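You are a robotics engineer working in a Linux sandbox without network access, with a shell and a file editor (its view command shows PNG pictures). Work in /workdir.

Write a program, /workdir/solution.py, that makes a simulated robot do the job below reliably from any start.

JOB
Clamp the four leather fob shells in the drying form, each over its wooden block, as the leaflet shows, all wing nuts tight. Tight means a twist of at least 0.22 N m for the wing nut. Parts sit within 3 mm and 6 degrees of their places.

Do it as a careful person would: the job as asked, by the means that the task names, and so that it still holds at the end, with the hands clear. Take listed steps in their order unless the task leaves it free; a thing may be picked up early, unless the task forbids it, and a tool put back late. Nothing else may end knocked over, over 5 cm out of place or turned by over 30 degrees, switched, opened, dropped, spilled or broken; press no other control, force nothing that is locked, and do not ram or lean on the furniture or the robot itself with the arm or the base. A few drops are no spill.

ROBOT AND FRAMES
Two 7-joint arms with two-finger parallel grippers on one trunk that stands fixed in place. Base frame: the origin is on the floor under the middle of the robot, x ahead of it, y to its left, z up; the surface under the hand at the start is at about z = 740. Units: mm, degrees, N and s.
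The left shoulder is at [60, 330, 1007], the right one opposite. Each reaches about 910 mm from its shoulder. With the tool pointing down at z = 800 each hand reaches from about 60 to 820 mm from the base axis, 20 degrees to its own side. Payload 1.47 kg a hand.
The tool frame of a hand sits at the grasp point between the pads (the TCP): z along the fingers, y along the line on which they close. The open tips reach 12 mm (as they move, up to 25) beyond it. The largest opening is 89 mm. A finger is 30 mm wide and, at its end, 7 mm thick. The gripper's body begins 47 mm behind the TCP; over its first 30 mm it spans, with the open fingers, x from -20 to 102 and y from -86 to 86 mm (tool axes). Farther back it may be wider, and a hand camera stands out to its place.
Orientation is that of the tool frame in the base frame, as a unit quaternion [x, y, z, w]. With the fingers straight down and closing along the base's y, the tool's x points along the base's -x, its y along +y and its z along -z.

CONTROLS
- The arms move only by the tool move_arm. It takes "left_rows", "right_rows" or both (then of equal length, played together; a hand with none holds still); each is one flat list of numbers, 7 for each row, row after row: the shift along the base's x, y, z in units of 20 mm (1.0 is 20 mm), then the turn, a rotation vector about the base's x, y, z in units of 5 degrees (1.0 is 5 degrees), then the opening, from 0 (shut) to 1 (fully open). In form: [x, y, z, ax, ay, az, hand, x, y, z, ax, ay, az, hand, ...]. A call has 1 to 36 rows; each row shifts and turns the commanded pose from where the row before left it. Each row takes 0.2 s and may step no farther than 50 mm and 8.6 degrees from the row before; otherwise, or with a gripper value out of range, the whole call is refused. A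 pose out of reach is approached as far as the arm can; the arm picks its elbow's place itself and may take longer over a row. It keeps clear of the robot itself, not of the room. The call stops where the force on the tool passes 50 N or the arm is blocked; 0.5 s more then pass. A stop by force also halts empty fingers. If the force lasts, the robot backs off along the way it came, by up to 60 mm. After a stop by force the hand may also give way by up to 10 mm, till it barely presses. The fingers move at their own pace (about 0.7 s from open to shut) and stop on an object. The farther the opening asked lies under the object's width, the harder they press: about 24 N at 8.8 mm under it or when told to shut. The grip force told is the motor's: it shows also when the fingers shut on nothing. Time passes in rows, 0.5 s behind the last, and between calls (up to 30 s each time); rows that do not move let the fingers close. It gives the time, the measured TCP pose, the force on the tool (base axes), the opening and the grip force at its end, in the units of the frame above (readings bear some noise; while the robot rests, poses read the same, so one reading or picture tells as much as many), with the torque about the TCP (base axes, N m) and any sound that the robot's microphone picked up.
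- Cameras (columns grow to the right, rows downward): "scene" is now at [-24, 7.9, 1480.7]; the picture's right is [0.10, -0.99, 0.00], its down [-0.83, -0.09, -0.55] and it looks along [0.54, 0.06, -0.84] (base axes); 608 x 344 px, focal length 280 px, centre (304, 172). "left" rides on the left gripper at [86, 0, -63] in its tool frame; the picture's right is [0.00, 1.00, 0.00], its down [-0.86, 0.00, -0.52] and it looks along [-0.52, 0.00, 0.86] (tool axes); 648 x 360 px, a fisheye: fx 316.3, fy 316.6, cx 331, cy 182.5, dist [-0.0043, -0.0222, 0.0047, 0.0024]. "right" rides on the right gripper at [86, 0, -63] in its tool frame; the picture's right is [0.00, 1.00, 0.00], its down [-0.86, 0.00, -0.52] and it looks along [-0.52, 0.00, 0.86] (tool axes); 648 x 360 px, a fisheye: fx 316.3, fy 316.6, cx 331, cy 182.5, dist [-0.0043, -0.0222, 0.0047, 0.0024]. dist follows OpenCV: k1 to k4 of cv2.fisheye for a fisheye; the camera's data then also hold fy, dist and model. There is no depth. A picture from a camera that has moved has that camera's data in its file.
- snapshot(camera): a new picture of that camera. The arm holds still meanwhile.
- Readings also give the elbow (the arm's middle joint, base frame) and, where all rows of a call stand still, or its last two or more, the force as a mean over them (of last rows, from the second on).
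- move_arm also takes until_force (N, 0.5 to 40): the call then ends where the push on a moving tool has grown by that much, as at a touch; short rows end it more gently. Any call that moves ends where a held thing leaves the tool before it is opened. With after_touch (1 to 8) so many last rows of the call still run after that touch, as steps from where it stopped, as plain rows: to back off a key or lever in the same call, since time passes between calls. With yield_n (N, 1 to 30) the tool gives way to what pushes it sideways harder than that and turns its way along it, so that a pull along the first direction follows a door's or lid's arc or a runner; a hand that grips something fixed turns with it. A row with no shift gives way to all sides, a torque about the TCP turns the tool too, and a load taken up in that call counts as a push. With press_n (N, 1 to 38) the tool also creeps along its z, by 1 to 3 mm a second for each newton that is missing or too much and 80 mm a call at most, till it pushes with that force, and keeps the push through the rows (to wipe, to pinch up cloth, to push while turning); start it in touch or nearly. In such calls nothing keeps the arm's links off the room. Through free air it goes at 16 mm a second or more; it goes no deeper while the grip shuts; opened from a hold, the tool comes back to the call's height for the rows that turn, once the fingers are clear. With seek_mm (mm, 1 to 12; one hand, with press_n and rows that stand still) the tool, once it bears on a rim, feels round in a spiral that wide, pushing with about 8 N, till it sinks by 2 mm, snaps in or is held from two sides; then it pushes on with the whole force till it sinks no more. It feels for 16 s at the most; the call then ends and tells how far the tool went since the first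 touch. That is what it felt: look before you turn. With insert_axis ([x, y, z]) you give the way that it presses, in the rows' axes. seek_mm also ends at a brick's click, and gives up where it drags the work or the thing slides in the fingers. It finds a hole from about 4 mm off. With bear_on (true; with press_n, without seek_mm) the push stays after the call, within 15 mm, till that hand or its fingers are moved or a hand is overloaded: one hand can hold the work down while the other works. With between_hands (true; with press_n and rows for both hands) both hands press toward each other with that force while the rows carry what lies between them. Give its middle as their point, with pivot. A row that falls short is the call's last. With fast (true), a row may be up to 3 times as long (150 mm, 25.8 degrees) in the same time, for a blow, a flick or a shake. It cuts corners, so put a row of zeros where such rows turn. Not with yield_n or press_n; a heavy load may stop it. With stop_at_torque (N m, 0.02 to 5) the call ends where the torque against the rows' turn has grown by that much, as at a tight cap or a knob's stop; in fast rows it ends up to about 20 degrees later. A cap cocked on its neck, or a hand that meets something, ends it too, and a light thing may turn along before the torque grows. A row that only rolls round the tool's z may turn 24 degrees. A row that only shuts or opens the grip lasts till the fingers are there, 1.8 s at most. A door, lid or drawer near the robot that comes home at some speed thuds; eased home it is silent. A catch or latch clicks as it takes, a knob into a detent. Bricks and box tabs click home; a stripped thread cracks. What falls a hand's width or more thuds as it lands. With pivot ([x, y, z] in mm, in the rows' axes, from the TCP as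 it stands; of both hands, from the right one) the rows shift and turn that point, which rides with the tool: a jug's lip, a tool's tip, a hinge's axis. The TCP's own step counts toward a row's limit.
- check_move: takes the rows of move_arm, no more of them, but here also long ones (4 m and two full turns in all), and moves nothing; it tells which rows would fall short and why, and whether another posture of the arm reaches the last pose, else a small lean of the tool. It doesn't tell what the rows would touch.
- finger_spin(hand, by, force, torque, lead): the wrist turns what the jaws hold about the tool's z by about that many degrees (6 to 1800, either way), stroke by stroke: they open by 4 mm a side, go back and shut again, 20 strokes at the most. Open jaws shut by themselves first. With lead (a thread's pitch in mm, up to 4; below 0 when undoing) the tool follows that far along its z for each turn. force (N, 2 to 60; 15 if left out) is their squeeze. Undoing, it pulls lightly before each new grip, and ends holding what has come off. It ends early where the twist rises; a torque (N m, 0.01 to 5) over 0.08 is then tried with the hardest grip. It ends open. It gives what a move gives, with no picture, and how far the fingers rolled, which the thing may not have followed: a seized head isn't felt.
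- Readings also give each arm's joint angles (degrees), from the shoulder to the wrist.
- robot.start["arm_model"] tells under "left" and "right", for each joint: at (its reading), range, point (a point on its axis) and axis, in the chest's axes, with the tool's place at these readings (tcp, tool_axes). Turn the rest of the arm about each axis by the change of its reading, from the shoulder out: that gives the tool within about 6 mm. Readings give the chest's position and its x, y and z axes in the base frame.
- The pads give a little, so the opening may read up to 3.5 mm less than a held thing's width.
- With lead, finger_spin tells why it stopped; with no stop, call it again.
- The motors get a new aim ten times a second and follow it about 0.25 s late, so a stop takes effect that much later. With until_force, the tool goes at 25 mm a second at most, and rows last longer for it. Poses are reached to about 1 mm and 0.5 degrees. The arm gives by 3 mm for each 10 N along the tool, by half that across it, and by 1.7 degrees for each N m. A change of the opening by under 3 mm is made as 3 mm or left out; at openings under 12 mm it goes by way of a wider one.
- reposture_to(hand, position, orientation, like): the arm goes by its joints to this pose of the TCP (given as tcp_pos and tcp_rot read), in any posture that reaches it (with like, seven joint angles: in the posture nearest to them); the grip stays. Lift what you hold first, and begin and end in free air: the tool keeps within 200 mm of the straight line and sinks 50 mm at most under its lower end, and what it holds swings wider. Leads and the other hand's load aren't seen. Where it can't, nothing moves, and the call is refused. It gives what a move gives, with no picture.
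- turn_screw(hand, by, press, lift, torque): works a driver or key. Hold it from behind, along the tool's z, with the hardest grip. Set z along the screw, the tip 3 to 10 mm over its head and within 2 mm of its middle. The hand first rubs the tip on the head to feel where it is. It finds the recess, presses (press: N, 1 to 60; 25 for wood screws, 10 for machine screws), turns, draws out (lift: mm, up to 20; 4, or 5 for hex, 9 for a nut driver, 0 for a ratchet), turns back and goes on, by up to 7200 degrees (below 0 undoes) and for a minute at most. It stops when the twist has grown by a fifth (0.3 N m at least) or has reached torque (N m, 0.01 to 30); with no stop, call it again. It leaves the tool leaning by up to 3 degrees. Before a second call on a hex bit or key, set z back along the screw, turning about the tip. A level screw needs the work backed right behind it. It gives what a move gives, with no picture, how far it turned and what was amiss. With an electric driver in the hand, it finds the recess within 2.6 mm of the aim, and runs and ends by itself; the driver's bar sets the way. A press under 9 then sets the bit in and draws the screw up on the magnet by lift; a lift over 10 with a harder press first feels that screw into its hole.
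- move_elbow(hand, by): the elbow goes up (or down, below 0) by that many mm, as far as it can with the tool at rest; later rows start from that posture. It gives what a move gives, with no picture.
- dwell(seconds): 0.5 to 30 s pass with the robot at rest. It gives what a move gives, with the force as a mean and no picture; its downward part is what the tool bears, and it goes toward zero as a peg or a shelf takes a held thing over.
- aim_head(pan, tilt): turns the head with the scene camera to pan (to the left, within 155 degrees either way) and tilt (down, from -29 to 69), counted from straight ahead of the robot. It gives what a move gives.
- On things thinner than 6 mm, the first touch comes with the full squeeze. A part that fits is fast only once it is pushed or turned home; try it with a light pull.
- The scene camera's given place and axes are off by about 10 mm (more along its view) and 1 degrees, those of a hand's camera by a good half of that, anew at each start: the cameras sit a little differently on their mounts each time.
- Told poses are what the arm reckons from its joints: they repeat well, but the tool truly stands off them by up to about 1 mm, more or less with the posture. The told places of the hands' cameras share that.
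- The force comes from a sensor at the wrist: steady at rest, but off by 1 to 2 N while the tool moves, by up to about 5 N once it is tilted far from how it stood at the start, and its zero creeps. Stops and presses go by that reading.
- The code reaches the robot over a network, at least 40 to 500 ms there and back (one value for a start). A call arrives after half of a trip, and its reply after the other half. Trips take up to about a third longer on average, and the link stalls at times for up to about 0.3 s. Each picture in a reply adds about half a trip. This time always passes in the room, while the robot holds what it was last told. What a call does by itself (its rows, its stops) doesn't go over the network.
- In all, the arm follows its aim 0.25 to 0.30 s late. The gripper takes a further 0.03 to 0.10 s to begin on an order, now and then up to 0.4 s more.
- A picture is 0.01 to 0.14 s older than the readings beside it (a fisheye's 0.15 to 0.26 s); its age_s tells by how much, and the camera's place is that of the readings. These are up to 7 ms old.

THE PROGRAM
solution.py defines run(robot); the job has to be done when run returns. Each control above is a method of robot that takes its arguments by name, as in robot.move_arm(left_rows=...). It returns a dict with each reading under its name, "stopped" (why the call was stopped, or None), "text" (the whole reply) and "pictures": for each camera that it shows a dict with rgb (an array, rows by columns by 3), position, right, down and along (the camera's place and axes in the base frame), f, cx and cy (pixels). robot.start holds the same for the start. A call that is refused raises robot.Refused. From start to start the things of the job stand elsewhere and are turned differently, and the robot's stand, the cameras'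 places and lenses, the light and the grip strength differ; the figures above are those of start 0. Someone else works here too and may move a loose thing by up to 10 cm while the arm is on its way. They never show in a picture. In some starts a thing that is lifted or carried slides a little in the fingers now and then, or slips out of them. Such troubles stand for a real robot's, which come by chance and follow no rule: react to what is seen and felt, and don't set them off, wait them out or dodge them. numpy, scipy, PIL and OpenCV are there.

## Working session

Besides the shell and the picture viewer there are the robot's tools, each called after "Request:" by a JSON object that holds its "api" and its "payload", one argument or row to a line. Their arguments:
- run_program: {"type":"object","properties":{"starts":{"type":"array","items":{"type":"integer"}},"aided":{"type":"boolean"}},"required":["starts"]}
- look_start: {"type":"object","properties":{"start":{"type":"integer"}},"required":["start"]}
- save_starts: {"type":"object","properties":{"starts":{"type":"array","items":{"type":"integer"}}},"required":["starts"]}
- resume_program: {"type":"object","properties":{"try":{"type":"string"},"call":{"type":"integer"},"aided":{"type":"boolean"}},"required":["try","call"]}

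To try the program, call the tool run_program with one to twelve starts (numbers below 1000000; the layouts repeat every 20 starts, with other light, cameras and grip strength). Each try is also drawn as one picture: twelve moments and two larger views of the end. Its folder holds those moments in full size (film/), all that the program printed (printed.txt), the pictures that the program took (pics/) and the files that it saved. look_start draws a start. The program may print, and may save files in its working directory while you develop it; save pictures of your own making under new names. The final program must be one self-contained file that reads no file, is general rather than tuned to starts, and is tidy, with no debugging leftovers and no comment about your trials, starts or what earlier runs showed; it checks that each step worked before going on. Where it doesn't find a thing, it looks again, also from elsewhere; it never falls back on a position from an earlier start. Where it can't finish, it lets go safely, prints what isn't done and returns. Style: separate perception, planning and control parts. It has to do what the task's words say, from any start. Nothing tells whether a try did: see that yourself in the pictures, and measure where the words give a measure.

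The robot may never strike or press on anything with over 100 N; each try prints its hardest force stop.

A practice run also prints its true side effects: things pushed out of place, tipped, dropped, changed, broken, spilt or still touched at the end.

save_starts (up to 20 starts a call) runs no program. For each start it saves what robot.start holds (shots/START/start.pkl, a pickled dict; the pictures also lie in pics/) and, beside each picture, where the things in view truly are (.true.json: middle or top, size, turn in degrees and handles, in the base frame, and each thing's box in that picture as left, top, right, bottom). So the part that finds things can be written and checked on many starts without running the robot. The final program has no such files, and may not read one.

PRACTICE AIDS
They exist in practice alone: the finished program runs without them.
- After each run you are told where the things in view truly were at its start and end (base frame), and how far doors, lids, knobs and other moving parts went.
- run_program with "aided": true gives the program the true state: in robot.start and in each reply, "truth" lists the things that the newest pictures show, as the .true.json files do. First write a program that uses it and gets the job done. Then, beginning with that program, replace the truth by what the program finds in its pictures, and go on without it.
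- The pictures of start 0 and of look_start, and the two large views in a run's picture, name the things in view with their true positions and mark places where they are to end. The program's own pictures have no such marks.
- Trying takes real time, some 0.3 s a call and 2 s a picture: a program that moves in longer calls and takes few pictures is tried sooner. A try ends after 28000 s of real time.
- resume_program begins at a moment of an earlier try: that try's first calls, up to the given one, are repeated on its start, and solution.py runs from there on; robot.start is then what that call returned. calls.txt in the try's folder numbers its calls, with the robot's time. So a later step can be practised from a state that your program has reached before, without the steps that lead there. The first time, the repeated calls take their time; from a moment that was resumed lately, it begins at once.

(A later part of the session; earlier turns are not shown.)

```bash
cd /workdir && sed -n 290,545p src/d_planning.py
```

```text
    headings = SIDES[side] * np.arange(25, -6, -10)
    poses = [hand_pose((*(SHOULDER[side] + 350 * heading_vector(h))[:2], 980), h) for h in headings]
    beside = box((-60, 60), (-130, 130), (0, 0), 20)
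    return next((T for T in poses if relief.room(carry(T, beside), relief.wide) > 0), poses[-1])


def clear_of_table(side, tool, world):
    """A pose over all things, from which the arm can swing to its parking place."""
    heading = min(bearing(side, tool[:3, 3]), bearing(side, world.parking[side][:3, 3]), key=lambda h: SIDES[side] * h)
    place = SHOULDER[side] + np.clip(norm((tool[:3, 3] - SHOULDER[side])[:2]), 380, 520) * heading_vector(heading)
    return hand_pose((*place[:2], world.table + 190), heading + twist_of(side, tool))


def aimed(target, distance, facing, lean):
    """The tool's pose when its camera looks at the target from that distance."""
    camera = hand_pose(0, facing, lean) @ CAMERA_MOUNT
    return hand_pose(np.asarray(target) - camera[:3, 3] - distance * camera[:3, 2], facing, lean)


def viewpoint(side, relief, target, distance, facing, lean=0.0):
    """Cost and pose for a look at the target, as near to the facing and lean as is easy, or None."""
    options = []
    for turned, leaned in itertools.product(range(-180, 180, 30), (0, 15, -15, 30, 45)):
        tool = aimed(target, distance, facing + turned, lean + leaned)
        fingers_free = relief.room(carry(tool, finger_points(FULL_GAP)), relief.wide) > 10
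        options.append((relief.cost(side, tool) + abs(turned) / 20 + abs(leaned) / 4 if fingers_free else np.inf, tool))
    return cheapest(options)


def side_step(side, relief, tool, distance=75.0):
    """A pose beside this one for a second look."""
    steps = [tool[:3, :3] @ direction * (1, 1, 0) for direction in (Y, -Y, (Y - X) / 1.4, (-Y - X) / 1.4)]
    poses = [shifted(tool, distance * step) for step in steps]
    return (cheapest((relief.cost(side, T) + k / 2, T) for k, T in enumerate(poses)) or (0, tool))[1]


@dataclass
class Grasp:
    side: str
    tool: np.ndarray
    hold: Hold
    opening: float
    cost: float
    cramped: float  # The share of the cost that comes from things under the fingers.
    detours: int = 0


@dataclass
class Drag:
    """A slide of a part under the tips of the shut fingers."""

    side: str
    tool: np.ndarray
    shift: np.ndarray
    cramped: float  # As that of the grasp which it makes possible.


def pinch(part, approach, height, ahead, lean):
    """The tool's pose and the part's width, for fingers that go along the approach's z to a height over the foot."""
    local = carry(inverse(approach) @ part.pose, part.shape.points)
    depth = local[:, 2].max() - height
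    between = local[(np.abs(local[:, 0] - ahead) < 15) & (local[:, 2] < depth), 1]
    width, middle = np.ptp(between), (between.min() + between.max()) / 2
    inset = 1.5 if part.shape is WASHER else 5.0  # From the lowest corner of leaning fingers to the point of contact.
    tip = pose((ahead, middle, depth - inset * abs(np.sin(np.radians(lean)))), turn(Y, lean))
    return approach @ tip @ pose(((15 - inset) * np.sign(lean), 0, -fingertip(width))), width


def holds(part):
    """Cost, tool pose and width for each way to take the part so that it sits firmly between the pads."""
    shape, T = part.shape, part.pose
    standing = tilt(T) < (10 if shape is WASHER else UPRIGHT)
    if shape in (FRAME, WASHER):
        styles = [(0, 0, 0), (0, 25, 14), (0, -18, 14)] if shape is WASHER else [(0, 0, 0)]
    elif standing:
        styles = [(0, 0, 0), (0.35, 0, 10), (-0.35, 0, 10), (0, 25, 14), (0, -18, 14)]
    else:
        styles = [(0.8 if tilt(T) < 135 else 0, 0, 0), (0.4, -30, 18), (0, 0, 14), (0, 25, 14)]
    closings = [(T[:3, :3] @ heading_vector(heading), cost) for heading, cost in shape.closings]
    if shape in (NUT, WASHER) and not standing:
        closings = [(unit(T[:3, 0] * (1, 1, 0) if shape is NUT else np.cross(Z, T[:3, 2])), 0)]
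    choices = list(itertools.product(closings, styles))
    if shape is not WASHER and UPRIGHT <= tilt(T) < 135:
        along_axis = (unit(T[:3, 2] * (1, 1, 0)), 10)
        choices += [(along_axis, style) for style in ([(0, 0, 0)] if shape is NUT else styles)]
    height = shape.grip_height + FLANGE * (shape.dome is not None) if standing else 0.5
    for ((across, cost), (offset, lean, more)), sign in itertools.product(choices, (1, -1)):
        if abs(across[2]) < 0.6:
            down = -T[:3, 2] if standing else unit(across * across[2] - Z)
            axes = np.column_stack([np.cross(sign * across, down), sign * across, down])
            approach = pose(carry(T, shape.waist if standing else shape.middle), axes)
            length = np.ptp(carry(T, shape.points) @ axes[:, 0])
            yield cost + more, *pinch(part, approach, height, offset * length / 2, lean)


def plan_placing(side, hold, place, relief, bias=lambda side, tool: 0):
    """Cost and pose in the base's frame for putting the held part straight into its place, or None."""
    if not hold.upright:
        return None
    tools = [hold.tool_for(relief.world.base @ T) for T in place.poses()]
    return cheapest((relief.cost(side, tool) + bias(side, tool), T) for tool, T in zip(tools, place.poses()))


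def stand_off(place, tool):
    """From where a held part is lined up with its place, so that it hides little of what guides it."""
    behind = 12 * heading_vector(facing_of(tool)) if place.on_stud else 90 * X * (place.shape is FRAME)
    return Z * (place.entry + 20) - behind


def possible_grasps(part, ways, relief, bias):
    """The ways of holding the part that an arm can carry out, cheapest first. The relief leaves the part out."""
    grasps = []
    sunk = np.clip(relief.heights_under(part.centre, relief.close) - part.shape.bottom(part.pose), 0, 2)
    for (cost, tool, width), side in itertools.product(ways, SIDES):
        cost += relief.cost(side, tool) + bias(side, tool) if width < FULL_GAP - 8 else np.inf
        hold = Hold(part.shape, inverse(tool) @ part.pose, width, part.pose)
        bite = hold.bite if cost < np.inf else 0
        if bite > 1.5:
            openings = np.minimum(width + np.array([16, 12, 8]), FULL_GAP)
            rooms = np.array([relief.room(carry(tool, finger_points(gap)), relief.close) for gap in openings])
            lost = np.maximum(-rooms - sunk, 0)  # How far short of their aim the fingers are held up.
            cramped = (0, 2, 4) + 0.7 * lost + 4 * np.maximum(lost - 5, 0) + 20 * np.minimum((lost + 1) / bite, 1) ** 2
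            cramped += 2 * DETOUR * (lost > min(MOST_HELD_UP, 0.65 * bite))
            grasps.append(Grasp(side, tool, hold, openings[cramped.argmin()], cost + cramped.min(), cramped.min()))
    return sorted(grasps, key=lambda grasp: grasp.cost)


def plan_grasp(part, place, relief, bias=lambda side, tool: 0):
    """The best way to take the part for this place, or None."""
    best = None
    for grasp in possible_grasps(part, holds(part), relief, bias):
        if best is None or grasp.cost < best.cost:
            placing = plan_placing(grasp.side, grasp.hold, place, relief)
            grasp.detours = 0 if placing else next(grasp.hold.put_down_leans())[0]
            grasp.cost += placing[0] if placing else DETOUR * grasp.detours
            best = grasp if best is None or grasp.cost < best.cost else best
    return best


def plan_drag(part, place, relief, bias):
    """How to slide an awkwardly lying part to where it is more easily taken, or None."""
    points = carry(part.pose, part.shape.points)
    crest = points[points[:, 2] > points[:, 2].max() - 1.5]
    top = np.r_[crest.mean(0)[:2], crest[:, 2].max()]
    core = (points[::5] + part.centre) / 2
    level = min(relief.heights_under(top, relief.close), points[:, 2].min() + 4)
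    ends = []
    for heading, distance in itertools.product(range(0, 360, 15), (20, 32, 45)):
        shift = distance * heading_vector(heading)
        track = relief.heights_under(core + np.linspace(0, shift, 10)[:, None], relief.close) - level
        grasp = track.min() > -BOARD_HEIGHT - 1 and plan_grasp(part.moved(shift), place, relief)
        if grasp:
            ends.append((grasp.cost + distance / 5 + 60 * np.maximum(track, 0).mean(), shift, grasp.cramped))
    for _, shift, cramped in sorted(ends, key=lambda end: end[0])[:6]:
        options = []
        for side, facing, lean in itertools.product(SIDES, range(0, 360, 15), (0, 25, -20)):
            tool = hand_pose(top, facing, lean) @ pose((13 * np.sign(lean), 0, -fingertip(0)))
            way = [shifted(tool, share * shift) for share in (0, 0.5, 1)]
            lost = max(2 - relief.room(carry(T, finger_points(0)), relief.close) for T in way)
            cost = max(relief.cost(side, T) for T in way) + bias(side, tool) if lost < 8 else np.inf
            options.append((cost + 3 * max(lost, 0) + abs(lean) / 3, Drag(side, tool, shift, cramped)))
        if cheapest(options):
            return cheapest(options)[1]
    return None


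def run_up(tool, gap, relief):
    """The pose, back along the fingers and clear of all that is near, from which they feel their way in."""
    starts = [tool @ pose((0, 0, -back)) for back in range(9, 70, 3)]
    return next((T for T in starts if relief.room(carry(T, finger_points(gap)), relief.wide) > 5), starts[-1])


def settled(shape, T, level):
    """How a part that is let go in this pose comes to lie."""
    up = T[:3, 2]
    lies = Z if tilt(T) < shape.topple + 1 else unit(up * (1, 1, 0)) if shape.on_side and tilt(T) < 135 else -Z
    return shape.resting(swing(up, lies) @ T[:3, :3], level, shape.centre(T))


def put_down_spots(side, tool, hold, relief):
    """Points of free mat in the hand's reach, mostly near to it and to the form; failing that, where the part lay."""
    world, shape = relief.world, hold.shape
    for spare in (22, 8):
        spots = [spot for spot in at_height(relief.free_spots(shape.radius + spare), world.table)
                 if relief.cost(side, hand_pose(spot + 30 * Z, bearing(side, spot))) < np.inf]
        if len(spots) >= 3:
            spots.sort(key=lambda spot: norm(spot - tool[:3, 3]) + norm(spot - world.base[:3, 3]))
            return spots[:30] + spots[30::len(spots) // 20 + 1]
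    return spots + [np.r_[shape.centre(hold.origin)[:2], shape.bottom(hold.origin)]]


def plan_put_down(side, tool, hold, place, relief):
    """The tool's pose for setting the held part down, so that it can be taken better, or None."""
    world, shape, fingers = relief.world, hold.shape, finger_points(hold.width)
    spots, plans = put_down_spots(side, tool, hold, relief), []
    for detours, leans in hold.put_down_leans():
        options = []
        for (lean, cost), spot, twist in itertools.product(leans, spots, range(-140, 141, 20)):
            turned = hand_pose(0, bearing(side, spot) + twist, lean) @ hold.grip
            goal = hold.tool_for(shape.resting(turned[:3, :3], spot[2], spot))
            drop = max(spot[2] - carry(goal, fingers)[:, 2].min(), 0)
            if shape is not NUT:  # That one would tumble.
                drop = max(spot[2] + 8 - carry(goal, HAND_POINTS)[:, 2].min(), drop)
            goal = shifted(goal, Z * drop)
            way = (apart(goal, tool) + apart(goal, world.base)) / 150 + abs(twist - twist_of(side, tool)) / 90
            options.append((relief.cost(side, goal) + cost + drop + way, goal))
        for rank, (cost, goal) in enumerate(sorted(options, key=lambda option: option[0])[:120]):
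            if cost == np.inf or (rank > 15 and plans and cheapest(plans)[0] < DETOUR * detours):
                break
            grasp = plan_grasp(Sighting(shape, settled(shape, goal @ hold.grip, world.table)), place, relief)
            plans.append((cost + (grasp.cost if grasp else 5 * DETOUR), goal))
        if plans and cheapest(plans)[0] < DETOUR * detours:
            break
    return cheapest(plans)[1] if plans else None


@dataclass
class NutGrip:
    """A way to hold a wing nut on its stud."""

    facing: float  # Of the hand, from the line of the wings.
    width: float
    height: float  # Of the fingertips over the base.


BY_TIPS = NutGrip(90, WING_SPAN, WASHER_TOP + HUB_HEIGHT)
BY_FLATS = NutGrip(0, WING_THICKNESS + 1, STUD_HEIGHT + 2)


def turning_pose(stud, facing, grip=BY_TIPS):
    """The hand on a wing nut; `stud` is the stud's point in the base's top face."""
    return hand_pose(stud + Z * (grip.height + fingertip(grip.width)), facing)


def plan_strokes(place, relief, bias=lambda side, tool: 0):
    """Cost, side and the facing at which the half turns of a wing nut end, or None."""
    stud = carry(relief.world.base, place.pose[:3, 3] * (1, 1, 0))
    options = []
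    for side, twist in itertools.product(SIDES, range(-150, -29, 20)):
        sweep = [turning_pose(stud, bearing(side, stud) + twist + more) for more in range(0, 181, 20)]
        options.append((max(relief.cost(side, T) for T in sweep) + bias(side, sweep[0]), side, facing_of(sweep[0])))
    return cheapest(options)


def plan_pull(world):
    """How far the base has to come toward the robot so that the hands can work at all of its studs."""
    for distance in range(0, 41, 5):
        moved = copy.copy(world)
        moved.base = shifted(world.base, -X * distance)
        relief = Relief(moved)
        plans = [plan_strokes(place, relief) for place in STEPS["wing nuts"]]
        if all(plan and plan[0] < 6 for plan in plans):
            break
    return distance
```

```bash
cd /workdir && cat src/a_geometry.py && sed -n 1,275p src/b_shapes.py
```

```text
"""Clamp four leather fob shells in the drying form.

The leaflet's order: blocks on their pins, shells over the blocks, clamp frame, washers, wing nuts.
Parts of this file: geometry, shapes, perception, planning, control, the job.
Units are mm, degrees and N. A pose is a 4 x 4 matrix in the base frame unless said otherwise.
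"""
import contextlib
import copy
import functools
import itertools
from dataclasses import dataclass

import cv2
import numpy as np
from scipy.spatial.transform import Rotation

# ======================================================================================
# Geometry
# ======================================================================================

X, Y, Z = np.eye(3)


def turn(axis, degrees):
    return Rotation.from_rotvec(np.radians(degrees) * np.asarray(axis, float)).as_matrix()


def from_rotvec(degrees):
    return cv2.Rodrigues(np.radians(np.asarray(degrees, float)))[0]


def to_rotvec(rotation):
    return np.degrees(Rotation.from_matrix(rotation).as_rotvec())


def pose(place=(0, 0, 0), rotation=None):
    result = np.eye(4)
    result[:3, 3] = place
    if rotation is not None:
        result[:3, :3] = rotation
    return result


def level_pose(x, y, z, yaw=0.0):
    return pose((x, y, z), turn(Z, yaw))


def inverse(T):
    return pose(-T[:3, :3].T @ T[:3, 3], T[:3, :3].T)


def carry(T, points):
    return np.asarray(points, float) @ T[:3, :3].T + T[:3, 3]


def shifted(T, shift):
    return pose(T[:3, 3] + shift, T[:3, :3])


def nudged(T, step):
    """T shifted by step[:3] and turned about its origin by step[3:], both along the outer axes."""
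    return pose(T[:3, 3] + step[:3], from_rotvec(step[3:6]) @ T[:3, :3])


def difference(to, start):
    """The step that takes start to `to`, as nudged() reads it."""
    return np.r_[to[:3, 3] - start[:3, 3], to_rotvec(to[:3, :3] @ start[:3, :3].T)]


def norm(vector):
    return float(np.linalg.norm(vector))


def unit(vectors):
    return np.divide(vectors, np.linalg.norm(vectors, axis=-1, keepdims=True) + 1e-12)


def wrap(degrees):
    return (degrees + 180.0) % 360.0 - 180.0


def azimuth(vector):
    return float(np.degrees(np.arctan2(vector[1], vector[0])))


def heading_vector(degrees):
    return turn(Z, degrees)[:, 0]


def angle_between(a, b):
    return float(np.degrees(np.arccos(np.clip(unit(a) @ unit(b), -1, 1))))


def tilt(T):
    return angle_between(T[:3, 2], Z)


def swing(a, b):
    """The smallest rotation that takes direction a to direction b."""
    return turn(unit(np.cross(a, b) + 1e-6 * X), angle_between(a, b))


def apart(A, B):
    """Level distance between two poses."""
    return norm(A[:2, 3] - B[:2, 3])



# ======================================================================================
# Shapes: what the parts look like and where they belong
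# ======================================================================================

# Kinds of edge: a body's outline, the rim of a bright face, an engraved line, a corner of polished metal,
# a dark hole, a shaded wall.
OUTLINE, RIM, LINE, GLINT, HOLE, SHADE = range(6)


def outline(circles, grow=0.0, step=2.5):
    """Points and outward normals round the convex hull of circles (x, y, r), given anticlockwise."""
    circles = np.array(circles, float)
    sides = [0.0]
    if len(circles) > 1:
        runs = np.roll(circles, -1, 0) - circles
        sides = np.arctan2(runs[:, 1], runs[:, 0]) - np.arccos(-runs[:, 2] / np.hypot(runs[:, 0], runs[:, 1]))
    points, normals = [], []
    for i, (x, y, r) in enumerate(circles):
        sweep = (sides[i] - sides[i - 1]) % (2 * np.pi) or 2 * np.pi
        count = int(max(sweep * r / step, sweep * 3) + 1)
        angles = sides[i - 1] + sweep * (np.arange(count) + 0.5) / count
        normals.append(np.c_[np.cos(angles), np.sin(angles)])
        points.append((x, y) + (r + grow) * normals[-1])
        if len(circles) > 1:
            side = np.array([np.cos(sides[i]), np.sin(sides[i])])
            ends = [c[:2] + (c[2] + grow) * side for c in (circles[i], circles[(i + 1) % len(circles)])]
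            count = int(norm(ends[1] - ends[0]) / step + 1)
            points.append(np.linspace(*ends, 2 * count + 1)[1::2])
            normals.append(np.tile(side, (count, 1)))
    return np.vstack(points), np.vstack(normals)


def oblong(length, width, radius):
    corners = ((1, 1), (-1, 1), (-1, -1), (1, -1))
    return [(i * (length / 2 - radius), j * (width / 2 - radius), radius) for i, j in corners]


def disc(radius, x=0.0, y=0.0):
    return [(x, y, radius)]


def placed(circles, T):
    return [(*carry(T, (x, y, 0))[:2], r) for x, y, r in circles]


def at_height(points, z):
    return np.c_[points, np.full(len(points), z)]


def solid(circles, profile):
    """A convex body as a stack of outlines; the profile lists (height, growth)."""
    return np.vstack([at_height(outline(circles, grow)[0], z) for z, grow in profile])


def box(xs, ys, zs, step=1000.0):
    """The corners of a box, or points all through it at about the given step."""
    runs = [np.linspace(low, high, int(np.ceil((high - low) / step)) + 1) for low, high in (xs, ys, zs)]
    return np.array(list(itertools.product(*runs)))


def domed(bottom, top, fillet, grow=0.0):
    angles = np.radians([0, 20, 40, 60, 75, 90])
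    return [(bottom, grow)] + [(top - fillet * (1 - np.sin(a)), grow - fillet * (1 - np.cos(a))) for a in angles]


def mark(circles, z, style, grow=0.0, face=1, cut_out=False, step=2.5, axes=np.eye(3)):
    """An edge round a flat face, as rows of point, outward direction, the face's normal, and style."""
    points, normals = outline(circles, grow, step)
    vectors = at_height(points, z), at_height(-normals if cut_out else normals, 0), at_height(0 * points, face)
    return np.column_stack([rows @ axes.T for rows in vectors] + [np.full(len(points), style)])


@dataclass(eq=False)
class Shape:
    """Convex bodies, the edges that show on them, and how the thing lies and is held."""

    name: str
    colour: np.ndarray
    bodies: list
    marks: list = ()
    drawn: list = None  # The bodies whose outlines show; all, if left out.
    dome: np.ndarray = None  # A body that shows dark against the others too.
    sunk_to: float = -np.inf  # No outline shows below this height.
    period: float = 360  # It looks the same after this turn about its z.
    usual_sides: tuple = ((0, 0, -1),)  # The sides on which it is laid out,
    other_sides: tuple = ()  # those on which it may land,
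    rare_sides: tuple = ()  # and those on which it stays only by luck, or where it leans on something.
    topple: float = 70  # Let go at this tilt or less, it falls upright.
    on_side: tuple = ()  # The best tilt at which to let it go so that it stays on its side, and the slack in that.
    waist: tuple = (0, 0, 0)  # The point between the pads,
    grip_height: float = 0  # the height of the fingertips over its foot,
    closings: tuple = ((90, 0),)  # and the headings along which the fingers may close, with their costs.

    def __post_init__(self):
        self.drawn = self.bodies if self.drawn is None else self.drawn
        self.marks = np.vstack([np.zeros((0, 10)), *self.marks])
        self.points = np.vstack(self.bodies)
        self.middle = (self.points.min(0) + self.points.max(0)) / 2
        self.radius = np.linalg.norm(self.points[:, :2], axis=1).max()

    def bottom(self, T):
        return carry(T, self.points)[:, 2].min()

    def centre(self, T):
        return carry(T, self.middle)

    def resting(self, rotation, level, place=(0, 0)):
        """The pose in which the shape, so turned, rests on that level with its middle over the place."""
        T = pose(-rotation @ self.middle, rotation)
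        return shifted(T, (place[0], place[1], level - self.bottom(T)))

    def twins(self, T):
        """The poses in which the shape looks just as it does at T."""
        return [T @ level_pose(0, 0, 0, yaw) for yaw in np.arange(0, 360, self.period)]

    def twin_nearest(self, T, other):
        return max(self.twins(T), key=lambda twin: twin[:3, 0] @ other[:3, 0])


# Colours are (log red / green, log green / blue), counted from the colour of the mat.
MAT, GREY, WOOD, TAN, BROWN, BRASS = np.array(
    [(0, 0), (0.19, -0.14), (0.37, 0.21), (0.38, 0.14), (0.54, 0.10), (0.43, 0.62)])

FOOTPRINT = {"square": oblong(52, 33, 7), "oval": [(-10.0, 0, 17.4), (16.6, 0, 13.0)]}
PIN_OFFSET = {"square": 10.0, "oval": 15.0}
PERIOD = {"square": 180, "oval": 360}
WAIST = {"square": (0, 0, 7), "oval": (-8, 0, 7)}
LONG_SIDES = {"square": ((0, 1, 0),), "oval": ((0.17, 1, 0), (0.17, -1, 0))}

# The origin of the base is in the middle of its top face, that of every other shape in its underside.
BASE_THICKNESS, FLANGE, FRAME_THICKNESS, WASHER_THICKNESS = 16.0, 3.0, 10.0, 4.0
PIN_RADIUS, PIN_HEIGHT, STUD_HEIGHT, BLOCK_HEIGHT, SHELL_HEIGHT = 2.6, 10.0, 29.2, 14.0, 17.0
HUB_RADIUS, HUB_HEIGHT, WING_SPAN, WING_THICKNESS, LEAD_IN, THREAD_PITCH = 8.3, 11.0, 38.0, 3.4, 5.0, 1.25
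FRAME_TOP = FLANGE + FRAME_THICKNESS
WASHER_TOP = FRAME_TOP + WASHER_THICKNESS
SEATS = [("oval", level_pose(44, -34, 0)), ("square", level_pose(45, 34, 0)),
         ("oval", level_pose(-44, 34, 0, 180)), ("square", level_pose(-45, -34, 0))]
STUDS = [(108, 45), (-108, -45), (108, -45), (-108, 45)]


def block_shape(form):
    marks = [mark(disc(3.1, x), z, HOLE, face=face, step=1.0)
             for x in (-PIN_OFFSET[form], PIN_OFFSET[form]) for z, face in ((BLOCK_HEIGHT, 1), (0, -1))]
    return Shape(form + " block", WOOD, [solid(FOOTPRINT[form], domed(0, BLOCK_HEIGHT, 5.3))], marks,
                 period=PERIOD[form], other_sides=((0, 0, 1), *LONG_SIDES[form]), rare_sides=((1, 0, 0), (-1, 0, 0)),
                 topple=60, on_side=(92, 2), waist=WAIST[form], grip_height=3.5, closings=((90, 0), (0, 3)))


def shell_shape(form):
    flange = solid(FOOTPRINT[form], [(0, 13.1), (FLANGE, 13.1)])
    dome = solid(FOOTPRINT[form], [(FLANGE, 4.3)] + domed(FLANGE, SHELL_HEIGHT, 8.0, 3.0))
    hollow = mark(FOOTPRINT[form], 0, HOLE, grow=0.5, face=-1)
    return Shape(form + " shell", BROWN if form == "square" else TAN, [flange, dome], [hollow], dome=dome,
                 period=PERIOD[form], other_sides=((0, 0, 1),), topple=73,
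                 waist=WAIST[form], grip_height=1.0, closings=((90, 0), (0, 3)))


def stud_body(x, y):
    return solid(disc(3.9, x, y), [(0, 0), (STUD_HEIGHT - 0.8, 0), (STUD_HEIGHT, -0.7)])


def base_shape():
    plate = oblong(260, 150, 0.3)
    pins = [solid(placed(disc(PIN_RADIUS, x), seat), domed(0, PIN_HEIGHT, 1.5))
            for form, seat in SEATS for x in (-PIN_OFFSET[form], PIN_OFFSET[form])]
    marks = [mark(plate, 0, RIM, step=3.0)] + [mark(placed(FOOTPRINT[form], seat), 0, LINE) for form, seat in SEATS]
    bodies = [solid(plate, [(-BASE_THICKNESS, 0), (0, 0)])] + pins + [stud_body(x, y) for x, y in STUDS]
    return Shape("base", GREY, bodies, marks, drawn=pins, period=180)


def frame_shape():
    plate, top = oblong(250, 135, 7.7), FRAME_THICKNESS
    knob = solid(disc(10.5), [(top, -2), (top + 13, 0), (top + 28, 0)])
    marks = [mark(plate, top, RIM, step=3.0)]
    marks += [mark(placed(FOOTPRINT[form], seat), top, RIM, grow=4.6, cut_out=True) for form, seat in SEATS]
    marks += [mark(disc(4.6, x, y), top, RIM, cut_out=True) for x, y in STUDS]
    return Shape("frame", GREY, [solid(plate, [(0, 0), (top, 0)]), knob], marks, drawn=[], period=180,
                 grip_height=top + 5, closings=((90, 0), (60, 2), (120, 2), (0, 4)))


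def washer_shape():
    body = solid(disc(12.1), [(0, -0.4), (0.5, 0), (WASHER_THICKNESS - 0.5, 0), (WASHER_THICKNESS, -0.4)])
    holes = [mark(disc(4.5), z, HOLE, face=face, step=1.0) for z, face in ((WASHER_THICKNESS, 1), (0, -1))]
    return Shape("washer", BRASS, [body], holes, period=30, other_sides=((0, 1, -1.2), (0, 1, -0.45)),
                 grip_height=-1.5, closings=tuple((heading, 0) for heading in range(0, 180, 30)))


def nut_shape():
    wing = np.array([(7, 3.2), (10.6, 3.2), (17.3, 9.8), (19, 13), (19, 19.4), (16.6, 22), (12.4, 22),
                     (10.4, 20.5), (6.4, 11.5)])
    half = WING_THICKNESS / 2
    wings = [np.vstack([np.c_[side * wing[:, 0], np.full(len(wing), y), wing[:, 1]] for y in (-half, half)])
             for side in (-1, 1)]
    hub = solid(disc(HUB_RADIUS), [(0, 0), (HUB_HEIGHT, -0.2)])
    ends = [mark(disc(radius), z, GLINT, face=face, cut_out=radius < 5, step=1.2)
            for radius in (4.3, HUB_RADIUS - 0.3) for z, face in ((HUB_HEIGHT - 0.3, 1), (0, -1))]
    flanks = np.vstack([mark(at_height(wing, 0), half * face, GLINT, face=face, axes=turn(Z, yaw) @ turn(X, 90))
                        for face in (1, -1) for yaw in (0, 180)])
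    marks = ends + [flanks[np.abs(flanks[:, 0]) > HUB_RADIUS]]
    return Shape("wing nut", GREY, [hub] + wings, marks, period=180,
                 usual_sides=((0, 0, -1), (0, 1, 0), (0, 1, 0.6)), other_sides=((0, 0, 1),),
                 rare_sides=tuple(itertools.product((-0.5, 0.5), (1,), (-0.6, 0, 0.5))), topple=28,
                 on_side=(90, 20), waist=(0, 0, 16), grip_height=8.0, closings=((0, 0),))


def leaflet_shape():
    """A sheet that leans back on a prop; the origin is in the middle of its foot, and x points behind it."""
    half, run, height, depth = 212, 153, 265, 205
    sheet = np.array([(x, y, z) for y in (-half, half) for x, z in ((0, 0), (run, height))], float)
    slices = [box((run * low, depth), (-half, half), (height * low, height * (low + 0.025)))
              for low in np.arange(0, 1, 0.025)]
    return Shape("leaflet", GREY, slices, drawn=[sheet])


BLOCK = {form: block_shape(form) for form in FOOTPRINT}
SHELL = {form: shell_shape(form) for form in FOOTPRINT}
BASE, FRAME, WASHER, NUT, LEAFLET = base_shape(), frame_shape(), washer_shape(), nut_shape(), leaflet_shape()
STUD = Shape("stud", GREY, [stud_body(0, 0)], [mark(disc(3.2), STUD_HEIGHT, OUTLINE, step=1.0)], sunk_to=WASHER_TOP + 2)
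BASE_PLATE, FITTINGS = Shape("plate", GREY, BASE.bodies[:1]), Shape("pins and studs", GREY, BASE.bodies[1:])
SMALL_PARTS = [*BLOCK.values(), *SHELL.values(), WASHER, NUT]


@dataclass(eq=False)
class Place:
    """Where a part belongs in the base's frame, and how far over that it meets what guides it."""

    shape: Shape
    pose: np.ndarray
    entry: float
    on_stud: bool = False

    def poses(self):
        return (WASHER if self.on_stud else self.shape).twins(self.pose)


STEPS = {
    "blocks": [Place(BLOCK[form], seat, PIN_HEIGHT) for form, seat in SEATS],
    "shells": [Place(SHELL[form], seat, BLOCK_HEIGHT) for form, seat in SEATS],
    "frame": [Place(FRAME, level_pose(0, 0, FLANGE), STUD_HEIGHT - FLANGE)],
    "washers": [Place(WASHER, level_pose(x, y, FRAME_TOP), STUD_HEIGHT - FRAME_TOP, True) for x, y in STUDS],
    "wing nuts": [Place(NUT, level_pose(x, y, STUD_HEIGHT - LEAD_IN), LEAD_IN, True) for x, y in STUDS],
}
PLACES = [place for step in STEPS.values() for place in step]
FRAME_PLACE, NUT_PLACES = STEPS["frame"][0], STEPS["wing nuts"]

FULL_GAP = 88.8


def fingertip(gap):
    """How far the tips reach beyond the TCP: the fingers swing on arms."""
    return float(np.interp(gap, (0, 18, 27, 40, 53, 71, 89), (24.4, 25.2, 25.0, 24.1, 22.5, 18.3, 12.3)))


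@functools.lru_cache(None)
def finger_bodies(gap, step=1000.0):
    """The two fingers in the tool frame."""
    tip, half = fingertip(gap), gap / 2
    finger = [box((-15, 15), (half, half + 7), (tip - 24, tip), step),
              box((-15, 15), (half, half + 13), (tip - 52, tip - 22), 2 * step),
              box((-18, 18), (max(half - 12, 0), half + 24), (-50, tip - 50), 3 * step)]
    return finger + [body * (1, -1, 1) for body in finger]


def finger_points(gap):
    return np.vstack(finger_bodies(round(gap), 5.0))


# The hand behind its fingers, in the tool frame: linkage, camera, palm and wrist.
HAND_POINTS = np.vstack([box((-20, 20), (-78, 78), (-85, -47), 16), box((62, 102), (-24, 24), (-90, -47), 12),
                         box((-42, 42), (-68, 68), (-150, -85), 22), box((-50, 50), (-50, 50), (-300, -150), 25)])
```

```bash
cd /workdir && cat lg.sh ed.py t72.py; cat x/hook.py; grep -n "force" runs/025_start2010/log.txt | head; ls runs/025_start2010 | head -30
```

```text
#!/bin/bash
# lg.sh run from to [all]
awk -F'[][ ]' -v a=$2 -v b=$3 '$2>=a && $2<=b' runs/$1/log.txt | grep -v "snapshot\|\] bias\|\] miss" | { if [ -z "$4" ]; then awk '!/   \. / || /until_force|press_n/' | grep -v "SETBACK\|\] form \|== recover"; else cat; fi; } | sed -E 's/ T \[.*sw -?[0-9]+//; s/stopped in row ([0-9]+) \((left|right) hand\): the force on the tool changed.*/TOUCH/; s/ real [0-9]+//; s/ +/ /g; s/wing nut/nut/g' | cut -c1-${W:-200}
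def sub(f,a,b):
    f='/workdir/src/'+{'a':'a_geometry','b':'b_shapes','c':'c_perception','d':'d_planning','e':'e_control','f':'f_job'}[f]+'.py'
    s=open(f).read(); assert s.count(a)==1,(f,a,s.count(a)); open(f,'w').write(s.replace(a,b))
import glob,re,sys
for f in sorted(glob.glob(f'runs/{sys.argv[1]}_*/log.txt')):
    print('##',f.split('/')[1]); cur=None
    def flush(res):
        global cur
        if cur: print('  ',cur['n'],cur['name'],'local',cur['loc'],'first seen',cur.get('seen'),'| exams',cur['ex'],'takes',cur['tk'],'drags',cur['dr'],'putdowns',cur['pd'],'setbacks',cur['sb'],res)
        cur=None
    for l in open(f):
        m=re.search(r'^\[(\d+) .*INJECT drop (.*?) \[.*local \[(.*?)\]',l)
        if m: flush('ok'); cur=dict(n=m[1],name=m[2],loc=[round(float(x)) for x in m[3].split()[:2]],ex=0,tk=0,dr=0,pd=0,sb=-1); continue
        if not cur: continue
        if '== examine' in l: cur['ex']+=1
        if '== take' in l: cur['tk']+=1
        if '== drag' in l: cur['dr']+=1
        if '== put_down' in l: cur['pd']+=1
        if 'PRINT Trying' in l: cur['sb']+=1
        m=re.search(r'identify .*-> (.*?) c\[(.*?)\] yaw (\S+) tilt (\S+)',l)
        if m and 'seen' not in cur: cur['seen']=([round(float(x)) for x in m[2].split()],round(float(m[4])))
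        if 'lower True' in l: flush('ok')
        if 'PRINT Stopping' in l: flush('FAIL')


# ---- development logger ----
import time as _time, traceback as _tb, pickle as _pk, builtins as _bi
np.set_printoptions(precision=1, suppress=True, linewidth=250)
_S = dict(t=0.0, n=0, truth=None, t0=_time.time(), job=None)
_L = open("log.txt", "w", buffering=1)
def log(*a): _bi.print(f"[{_S['n']} {_S['t']:.0f}]", *a, file=_L)
def print(*a):
    log("PRINT", *a); _bi.print(f"[{_S['n']}]", *a)
def _p(T): return f"{T[:3,3]} yaw {azimuth(T[:3,0]):.1f} tilt {tilt(T):.1f}"
def _s(s): return "None" if s is None else f"{s.shape.name} c{s.centre} yaw {azimuth(s.pose[:3,0]):.1f} tilt {tilt(s.pose):.1f} q{s.quality:.2f} d{s.detail:.2f} v{s.visible:.2f}"
def _true(c):
    if not _S["truth"]: return ""
    t = min(_S["truth"], key=lambda t: norm(np.array(t["centre"]) - c)); return f" TRUE {t['name']} {t['centre']} yaw {t.get('yaw')} tilt {t.get('tilt')}"
def _sw(side, T, elbow):
    w = T[:3, 3] - HAND_LENGTH * T[:3, 2] - SHOULDER[side]
    return SIDES[side] * (np.array(elbow) - SHOULDER[side]) @ unit(np.cross(Z, w))
class _Robot:
    def __init__(s, r): s._r = r; s.start = r.start; s.Refused = r.Refused
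    def __getattr__(s, name):
        f = getattr(s._r, name)
        def call(**a):
            if _time.time() - _S["t0"] > _S.get("limit", 12500): raise TimeoutError("development time limit")
            r = f(**a); _S["n"] += 1; _S["t"] = r.get("time_s", _S["t"])
            if name == "snapshot": _S["truth"] = r.get("truth"); log("   . snapshot", a["camera"]); return r
            side = "left" if "left_rows" in a or a.get("hand") == "left" else "right"; k = side + "_"
            T = pose(r[k + "tcp_pos"], Rotation.from_quat(r[k + "tcp_rot"]).as_matrix())
            o = {x: y for x, y in a.items() if not x.endswith("rows") and x not in ("insert_axis", "position", "orientation", "like")}
            log("   .", name[:9], side[0], len(a.get(k + "rows", [])) // 7, o or "", T[:3, 3], f"tw {twist_of(side,T):.1f} ln {180-tilt(T):.1f} gap {r[k+'finger_gap']} F", r[k + "ft_force"], "T", r[k + "ft_torque"], "q", np.round(r[k + "joint angles"]).astype(int), "el", np.round(r[k + "elbow"]).astype(int), "sw %.0f" % _sw(side, T, r[k + "elbow"]), (r["stopped"] or "")[:110], *[f"{x}={y}" for x, y in r.items() if "sound" in x or "went" in x or "micro" in x])
            return r
        return call
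def _wrap(owner, name, before=None, after=None):
    f = getattr(owner, name) if not isinstance(owner, dict) else owner[name]
    def g(*a, **k):
        if before: before(*a, **k)
        try: r = f(*a, **k)
        except Setback as e:
            if not getattr(e, "seen", 0): e.seen = 1; log("SETBACK in", name, e)
            raise
        if after: after(r, *a, **k)
        return r
    if isinstance(owner, dict): owner[name] = g
    else: setattr(owner, name, g)
_G = globals(); _last = {}
_wrap(_G, "fit_thoroughly", after=lambda r, *a, **k: _last.__setitem__("fit", r))
_wrap(_G, "fit", after=lambda r, *a, **k: _last.__setitem__("fit", r))
_wrap(_G, "identify", after=lambda r, p, v, *c: log("identify", _s(p), "->", _s(r), _true((r or p).centre)))
_wrap(_G, "fit_held", after=lambda r, s, g, v: log("held", difference(r.pose, g), f"q{r.quality:.2f} d{r.detail:.2f} v{r.visible:.2f}", s.centre(v.tool @ r.pose), _true(s.centre(v.tool @ r.pose))))
_wrap(_G, "find_stud", after=lambda r, *a: log("stud", r, f"q{_last['fit'].quality:.2f} v{_last['fit'].visible:.2f}"))
_wrap(_G, "calibrate", after=lambda r, v, *a: log("calibrate", _s(r), difference(v[0].optics.correction, np.eye(4)).round(2).tolist(), _true(r.centre)))
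_wrap(_G, "spot", after=lambda r, *a, **k: log("spot", "; ".join(f"{s.shape.name} {s.centre.round()} t{tilt(s.pose):.0f} m{s.merit:.2f}" for s in r)))
_wrap(_G, "plan_pull", after=lambda r, *a: log("pull", r))
_wrap(Workplace, "track_form", before=lambda j, *a, **k: _last.__setitem__("b", j.world.base), after=lambda r, j, *a, **k: log("form", r, difference(j.world.base, _last["b"])[[0, 1, 2, 5]], _p(j.world.base), f"q{_last['fit'].quality:.2f} v{_last['fit'].visible:.2f}"))
_wrap(Workplace, "touch", after=lambda r, *a: log("touch", r))
_wrap(Job, "choose_way", after=lambda g, *a: log("grasp", g.side, g.tool[:3, 3], f"tw {twist_of(g.side,g.tool):.0f} ln {180-tilt(g.tool):.0f} cr {g.cramped:.1f}", f"DRAG {g.shift}" if isinstance(g, Drag) else f"w {g.hold.width:.1f}/{g.opening:.0f} cost {g.cost:.1f} det {g.detours}"))
_wrap(Job, "home_of", after=lambda r, j, s, p: apart(inverse(j.world.base) @ s.pose, p.pose) < 15 and log("home", r is not None, s.shape.name, difference(inverse(j.world.base) @ s.pose, p.shape.twin_nearest(p.pose, inverse(j.world.base) @ s.pose)), f"m{s.merit:.2f}", _true(s.centre)))
_wrap(Job, "has_washer", after=lambda r, *a: log("has_washer", r, _s(_last['fit'])))
_wrap(Job, "lower", after=lambda r, j, p, h: log("lower", r, difference(j.arm.pose @ j.arm.hold.grip, h)))
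_wrap(Job, "sight_nut", after=lambda r, j, p: log("nut", _p(j.world.fitted[p]), f"q{_last['fit'].quality:.2f}", carry(inverse(j.arm.pose), (j.world.base @ j.world.fitted[p])[:3, 3]), _true(NUT.centre(j.world.base @ j.world.fitted[p]))))
_wrap(Job, "wring", after=lambda r, j, p: log("wrung %.0f" % r, _p(j.world.fitted[p])))
_wrap(Arm, "strain", after=lambda r, a, d: log("strain %.1f -> %.2f gap %.1f" % (d, r, a.gap)))
_wrap(_G, "fit_on_stud", after=lambda r, *a: _last.__setitem__("fit", r))
for _n in ("install", "screw", "tighten", "put_down", "recover", "wring", "complete", "take", "drag", "insert", "examine", "draw_base_near", "withdraw"):
    _wrap(Job, _n, before=lambda j, *a, _n=_n: log("==", _n, *[f"{x.shape.name} {x.pose[:2,3]}" if isinstance(x, Place) else x for x in a if isinstance(x, (Place, float))], f"real {_time.time()-_S['t0']:.0f}"))
_wrap(Workplace, "survey", before=lambda j, t, *a, **k: log("== survey", t))
_wrap(Arm, 'follow', after=lambda r, a, poses, within=3: (lambda d: (norm(d[:3]) > 1 or norm(d[3:]) > .7) and log('miss', d))(difference(poses[-1], a.pose)))
_look = Arm.look
def _look2(s):
    before = s.pose; v = _look(s); d = difference(v.tool, before)
    if norm(d[:3]) > .9 or norm(d[3:]) > .2: log("bias", d.round(2).tolist())
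    _pk.dump(dict(gap=s.gap, correction=s.optics.correction, hold=s.hold and (s.hold.shape.name, s.hold.grip), base=_S["job"].world.base), open(f"look{_S['n']}.pk", "wb"))
    return v
Arm.look = _look2
_init = Job.__init__
def _init2(s, r): _init(s, r); _S["job"] = s
Job.__init__ = _init2
_run = run
def run(robot):
    try: _run(_Robot(robot))
    except Exception:
        log(_tb.format_exc()); _bi.print(_tb.format_exc()[-900:])
    log("END real", _time.time() - _S["t0"])
22:[17 43]    . move_arm r 8 {'until_force': 4} [ 381.1 -121.8  774. ] tw 59.8 ln 0.1 gap 0.0 F [-0.2, 0.5, 0.4] T [-0.03, -0.05, 0.0] q [  9   7  23 147  -6  27 -56] el [ 139 -296 1292] sw 15 stopped in row 8 (right hand): the force on the tool changed by as much as was asked; the commanded pose now l
62:[43 108]    . move_arm l 8 {'until_force': 4} [390.6  79.8 775.4] tw 60.1 ln 0.3 gap 6.7 F [0.2, 0.6, 0.4] T [-0.09, 0.03, 0.0] q [ 40  11  -3 141   1  28  59] el [ 143  264 1285] sw -3 stopped in row 7 (left hand): the force on the tool passed its limit at 50 N (the readings are from after the 
104:[63 154]    . move_arm l 7 {'until_force': 5} [639.2 164.8 777.8] tw 112.8 ln 33.9 gap 50.7 F [0.2, 1.6, 2.4] T [0.0, -0.09, 0.05] q [ 14  53 -14  73  41  78  89] el [ 320  277 1143] sw -33 
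136:[81 186]    . move_arm l 8 {'until_force': 5} [431.2 163.7 775.1] tw -15.9 ln 0.4 gap 50.7 F [0.1, 0.1, 0.5] T [-0.02, 0.02, 0.0] q [-21  14  43 142 -18  29  -3] el [ 171  335 1283] sw 50 
150:[90 199]    . move_arm l 6 {'until_force': 2.5} [566.4 -95.8 791.5] tw -48.5 ln 0.7 gap 33.6 F [-0.1, 0.0, -0.1] T [0.01, -0.02, 0.0] q [ 36  49   6  74  -5  57 -46] el [ 265  176 1159] sw 13 stopped in row 5 (left hand): the force on the tool changed by as much as was asked; the commanded pose now li
176:[104 226]    . move_arm r 5 {'until_force': 5} [514.6 206.4 774.5] tw 41.4 ln 0.5 gap 48.7 F [0.0, 0.2, 0.3] T [-0.02, -0.02, 0.01] q [ 39  65  24  52 -24  67 -32] el [ 269 -135 1089] sw 34 
189:[113 241]    . move_arm r 6 {'until_force': 2.5} [ 632.3 -103.   786.1] tw 70.5 ln 0.9 gap 32.5 F [0.0, 0.4, 0.9] T [-0.03, -0.04, 0.0] q [  8  41  17  91 -14  49 -62] el [ 286 -283 1195] sw 39 stopped in row 6 (right hand): the force on the tool changed by as much as was asked; the commanded pose now l
224:[130 266]    . move_arm l 6 {'until_force': 5} [680.8 205.7 765.6] tw -135.4 ln 30.0 gap 72.8 F [0.5, 0.1, -0.4] T [0.02, 0.04, 0.01] q [ 20  39  -6 103 -47  26 -90] el [ 272  257 1203] sw 6 
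235:[138 288]    . move_arm l 6 {'until_force': 3} [445.4 519.7 767.2] tw 82.7 ln 57.6 gap 56.0 F [-0.3, -0.7, -0.5] T [0.17, -0.01, -0.08] q [-16  32  15 124 -66  74 156] el [ 252  373 1230] sw 46 stopped in row 6 (left hand): the force on the tool changed by as much as was asked; the commanded pose now li
250:[147 306]    . move_arm l 14 {'until_force': 5} [438.8 537.3 765.3] tw -9.0 ln 0.1 gap 30.0 F [0.6, 0.4, 0.6] T [-0.05, 0.07, -0.01] q [-19  15  -9 137   5  29 -13] el [ 176  379 1277] sw -13 
calls.txt
film
film.png
log.txt
look1006.pk
look1008.pk
look1017.pk
look1019.pk
look1024.pk
look1026.pk
look1044.pk
look1046.pk
look109.pk
look11.pk
look114.pk
look117.pk
look122.pk
look124.pk
look126.pk
look128.pk
look13.pk
look142.pk
look144.pk
look15.pk
look156.pk
look158.pk
look173.pk
look175.pk
look181.pk
look186.pk
```

```bash
cd /workdir && sed -n 17,25p runs/025_start2010/log.txt | cut -c1-420; echo; sed -n 57,68p runs/025_start2010/log.txt | cut -c1-520; grep -l "passed its limit" runs/02[2-5]*/log.txt runs/02[2-5]*/calls.txt; grep -h "passed its limit" -B3 -A2 runs/024*/log.txt | cut -c1-420
```

```text
[14 36] miss [-0.1 -1.4 -0.8 -0.  -0.1 -0.1]
[15 36]    . snapshot right
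[15 36] calibrate frame c[384.2 -22.4 759.5] yaw 87.9 tilt 0.0 q0.96 d1.00 v1.00 [2.1, -1.35, -0.48, 0.24, 0.32, 0.5] 
[16 41]    . move_arm r 11  [ 380.8 -122.9  789. ] tw 59.9 ln 0.3 gap 0.0 F [-0.2, 0.1, 0.5] T [0.0, -0.04, -0.01] q [  9   4  24 147  -3  30 -58] el [ 124 -299 1296] sw 9 
[16 41] miss [ 0.2  1.1  0.3  0.2 -0.2  0.1]
[17 43]    . move_arm r 8 {'until_force': 4} [ 381.1 -121.8  774. ] tw 59.8 ln 0.1 gap 0.0 F [-0.2, 0.5, 0.4] T [-0.03, -0.05, 0.0] q [  9   7  23 147  -6  27 -56] el [ 139 -296 1292] sw 15 stopped in row 8 (right hand): the force on the tool changed by as much as was asked; the commanded pose now l
[18 44]    . move_arm r 2 {'press_n': 4} [ 381.4 -121.9  774. ] tw 59.8 ln 0.1 gap 0.0 F [-2.6, -1.3, 8.3] T [-0.05, 0.04, 0.01] q [  9   7  23 147  -6  27 -56] el [ 139 -296 1292] sw 14 
[19 46]    . move_arm r 3  [ 381.  -122.   791.1] tw 59.8 ln 0.1 gap 0.0 F [0.0, 0.4, 0.0] T [-0.05, -0.01, 0.0] q [  9   4  24 147  -3  30 -58] el [ 122 -299 1296] sw 8 
[19 46] miss [0.4 0.1 2.9 0.  0.  0. ]

[40 101] miss [-0.5  0.5  0.8  0.  -0.1  0.2]
[41 101]    . snapshot left
[41 101] calibrate frame c[386.7 -20.8 758.6] yaw 88.6 tilt 0.0 q0.93 d1.00 v1.00 [4.38, -3.06, 2.21, 0.15, 0.04, -0.02] 
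[42 106]    . move_arm l 9  [389.   80.9 788.1] tw 60.1 ln 0.2 gap 0.0 F [-0.2, 0.2, 0.2] T [-0.03, -0.03, 0.01] q [ 40   8  -3 141   0  31  60] el [ 134  271 1289] sw -2 
[42 106] miss [ 0.6 -0.5 -0.7 -0.2 -0.  -0.1]
[43 108]    . move_arm l 8 {'until_force': 4} [390.6  79.8 775.4] tw 60.1 ln 0.3 gap 6.7 F [0.2, 0.6, 0.4] T [-0.09, 0.03, 0.0] q [ 40  11  -3 141   1  28  59] el [ 143  264 1285] sw -3 stopped in row 7 (left hand): the force on the tool passed its limit at 50 N (the readings are from after the 
[44 109]    . move_arm l 2 {'press_n': 4} [390.6  79.9 774.6] tw 60.1 ln 0.2 gap 0.0 F [-1.5, 1.6, 5.7] T [0.0, 0.04, 0.02] q [ 40  11  -3 141   1  28  59] el [ 143  264 1285] sw -3 
[45 110]    . move_arm l 3  [391.1  80.1 792.8] tw 60.0 ln 0.2 gap 0.0 F [0.0, 0.1, -0.2] T [-0.02, 0.01, 0.0] q [ 40   8  -3 140   1  32  59] el [ 132  273 1290] sw -2 
[45 110] miss [-0.5 -0.2  1.8  0.   0.   0. ]
[45 110] touch 750.7823235499683
[45 110] calibrate frame c[386.7 -20.8 759.8] yaw 88.4 tilt 0.0 q0.93 d1.00 v1.00 [4.48, -2.67, 1.17, 0.14, 0.0, 0.17] 
[46 113]    . move_arm l 10  [601.6 -58.3 920.3] tw 58.5 ln 14.9 gap 88.8 F [0.2, 0.4, 0.0] T [-0.06, 0.03, -0.01] q [ 44  36  -6  77 -11  60  67] el [ 219  186 1213] sw -6 
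runs/024_start2016/log.txt
runs/025_start2010/log.txt
[640 1096] identify washer c[564.5  81.6 770.2] yaw 17.6 tilt 9.1 q0.83 d0.78 v1.00 -> washer c[546.2  73.7 769. ] yaw 23.9 tilt 0.9 q0.72 d0.57 v1.00 
[640 1096] grasp right [545.9  75.2 798.8] tw 65 ln 25 cr 1.3 DRAG [32.  0.  0.]
[640 1096] == drag real 1701
[641 1104]    . move_arm r 9  [546.6  71.4 809.7] tw 65.5 ln 25.0 gap 0.0 F [1.9, 1.1, 0.8] T [-0.17, 0.11, 0.09] q [  4  44  36  96   0  40 -75] el [ 290 -284 1190] sw 76 stopped in row 9 (right hand): the force on the tool passed its limit at 50 N (the readings are from after the
[642 1106]    . move_elbo r 0 {'hand': 'right', 'by': 150} [546.8  71.2 809.6] tw 65.7 ln 24.9 gap 0.0 F [1.0, 0.8, 0.7] T [-0.17, 0.11, 0.1] q [ 22  38  14  95  24  43 -89] el [ 260 -236 1206] sw 20 
[642 1106] SETBACK in follow the right arm was stopped in row 9 (right hand): the force on the tool passed its limit at 50 N (the readings are from after the stop); the commanded pose is now the measured one
[642 1106] PRINT Trying again, as the right arm was stopped in row 9 (right hand): the force on the tool passed its limit at 50 N (the readings are from after the stop); the commanded pose is now the measured one.
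[642 1106] == recover washer [108. -45.] real 1748
[643 1107]    . move_arm r 1  [548.3  71.  811.8] tw 65.6 ln 25.0 gap 10.4 F [3.3, 1.0, 3.4] T [-0.18, 0.12, 0.1] q [ 22  38  14  95  23  43 -89] el [ 260 -236 1207] sw 19 
```

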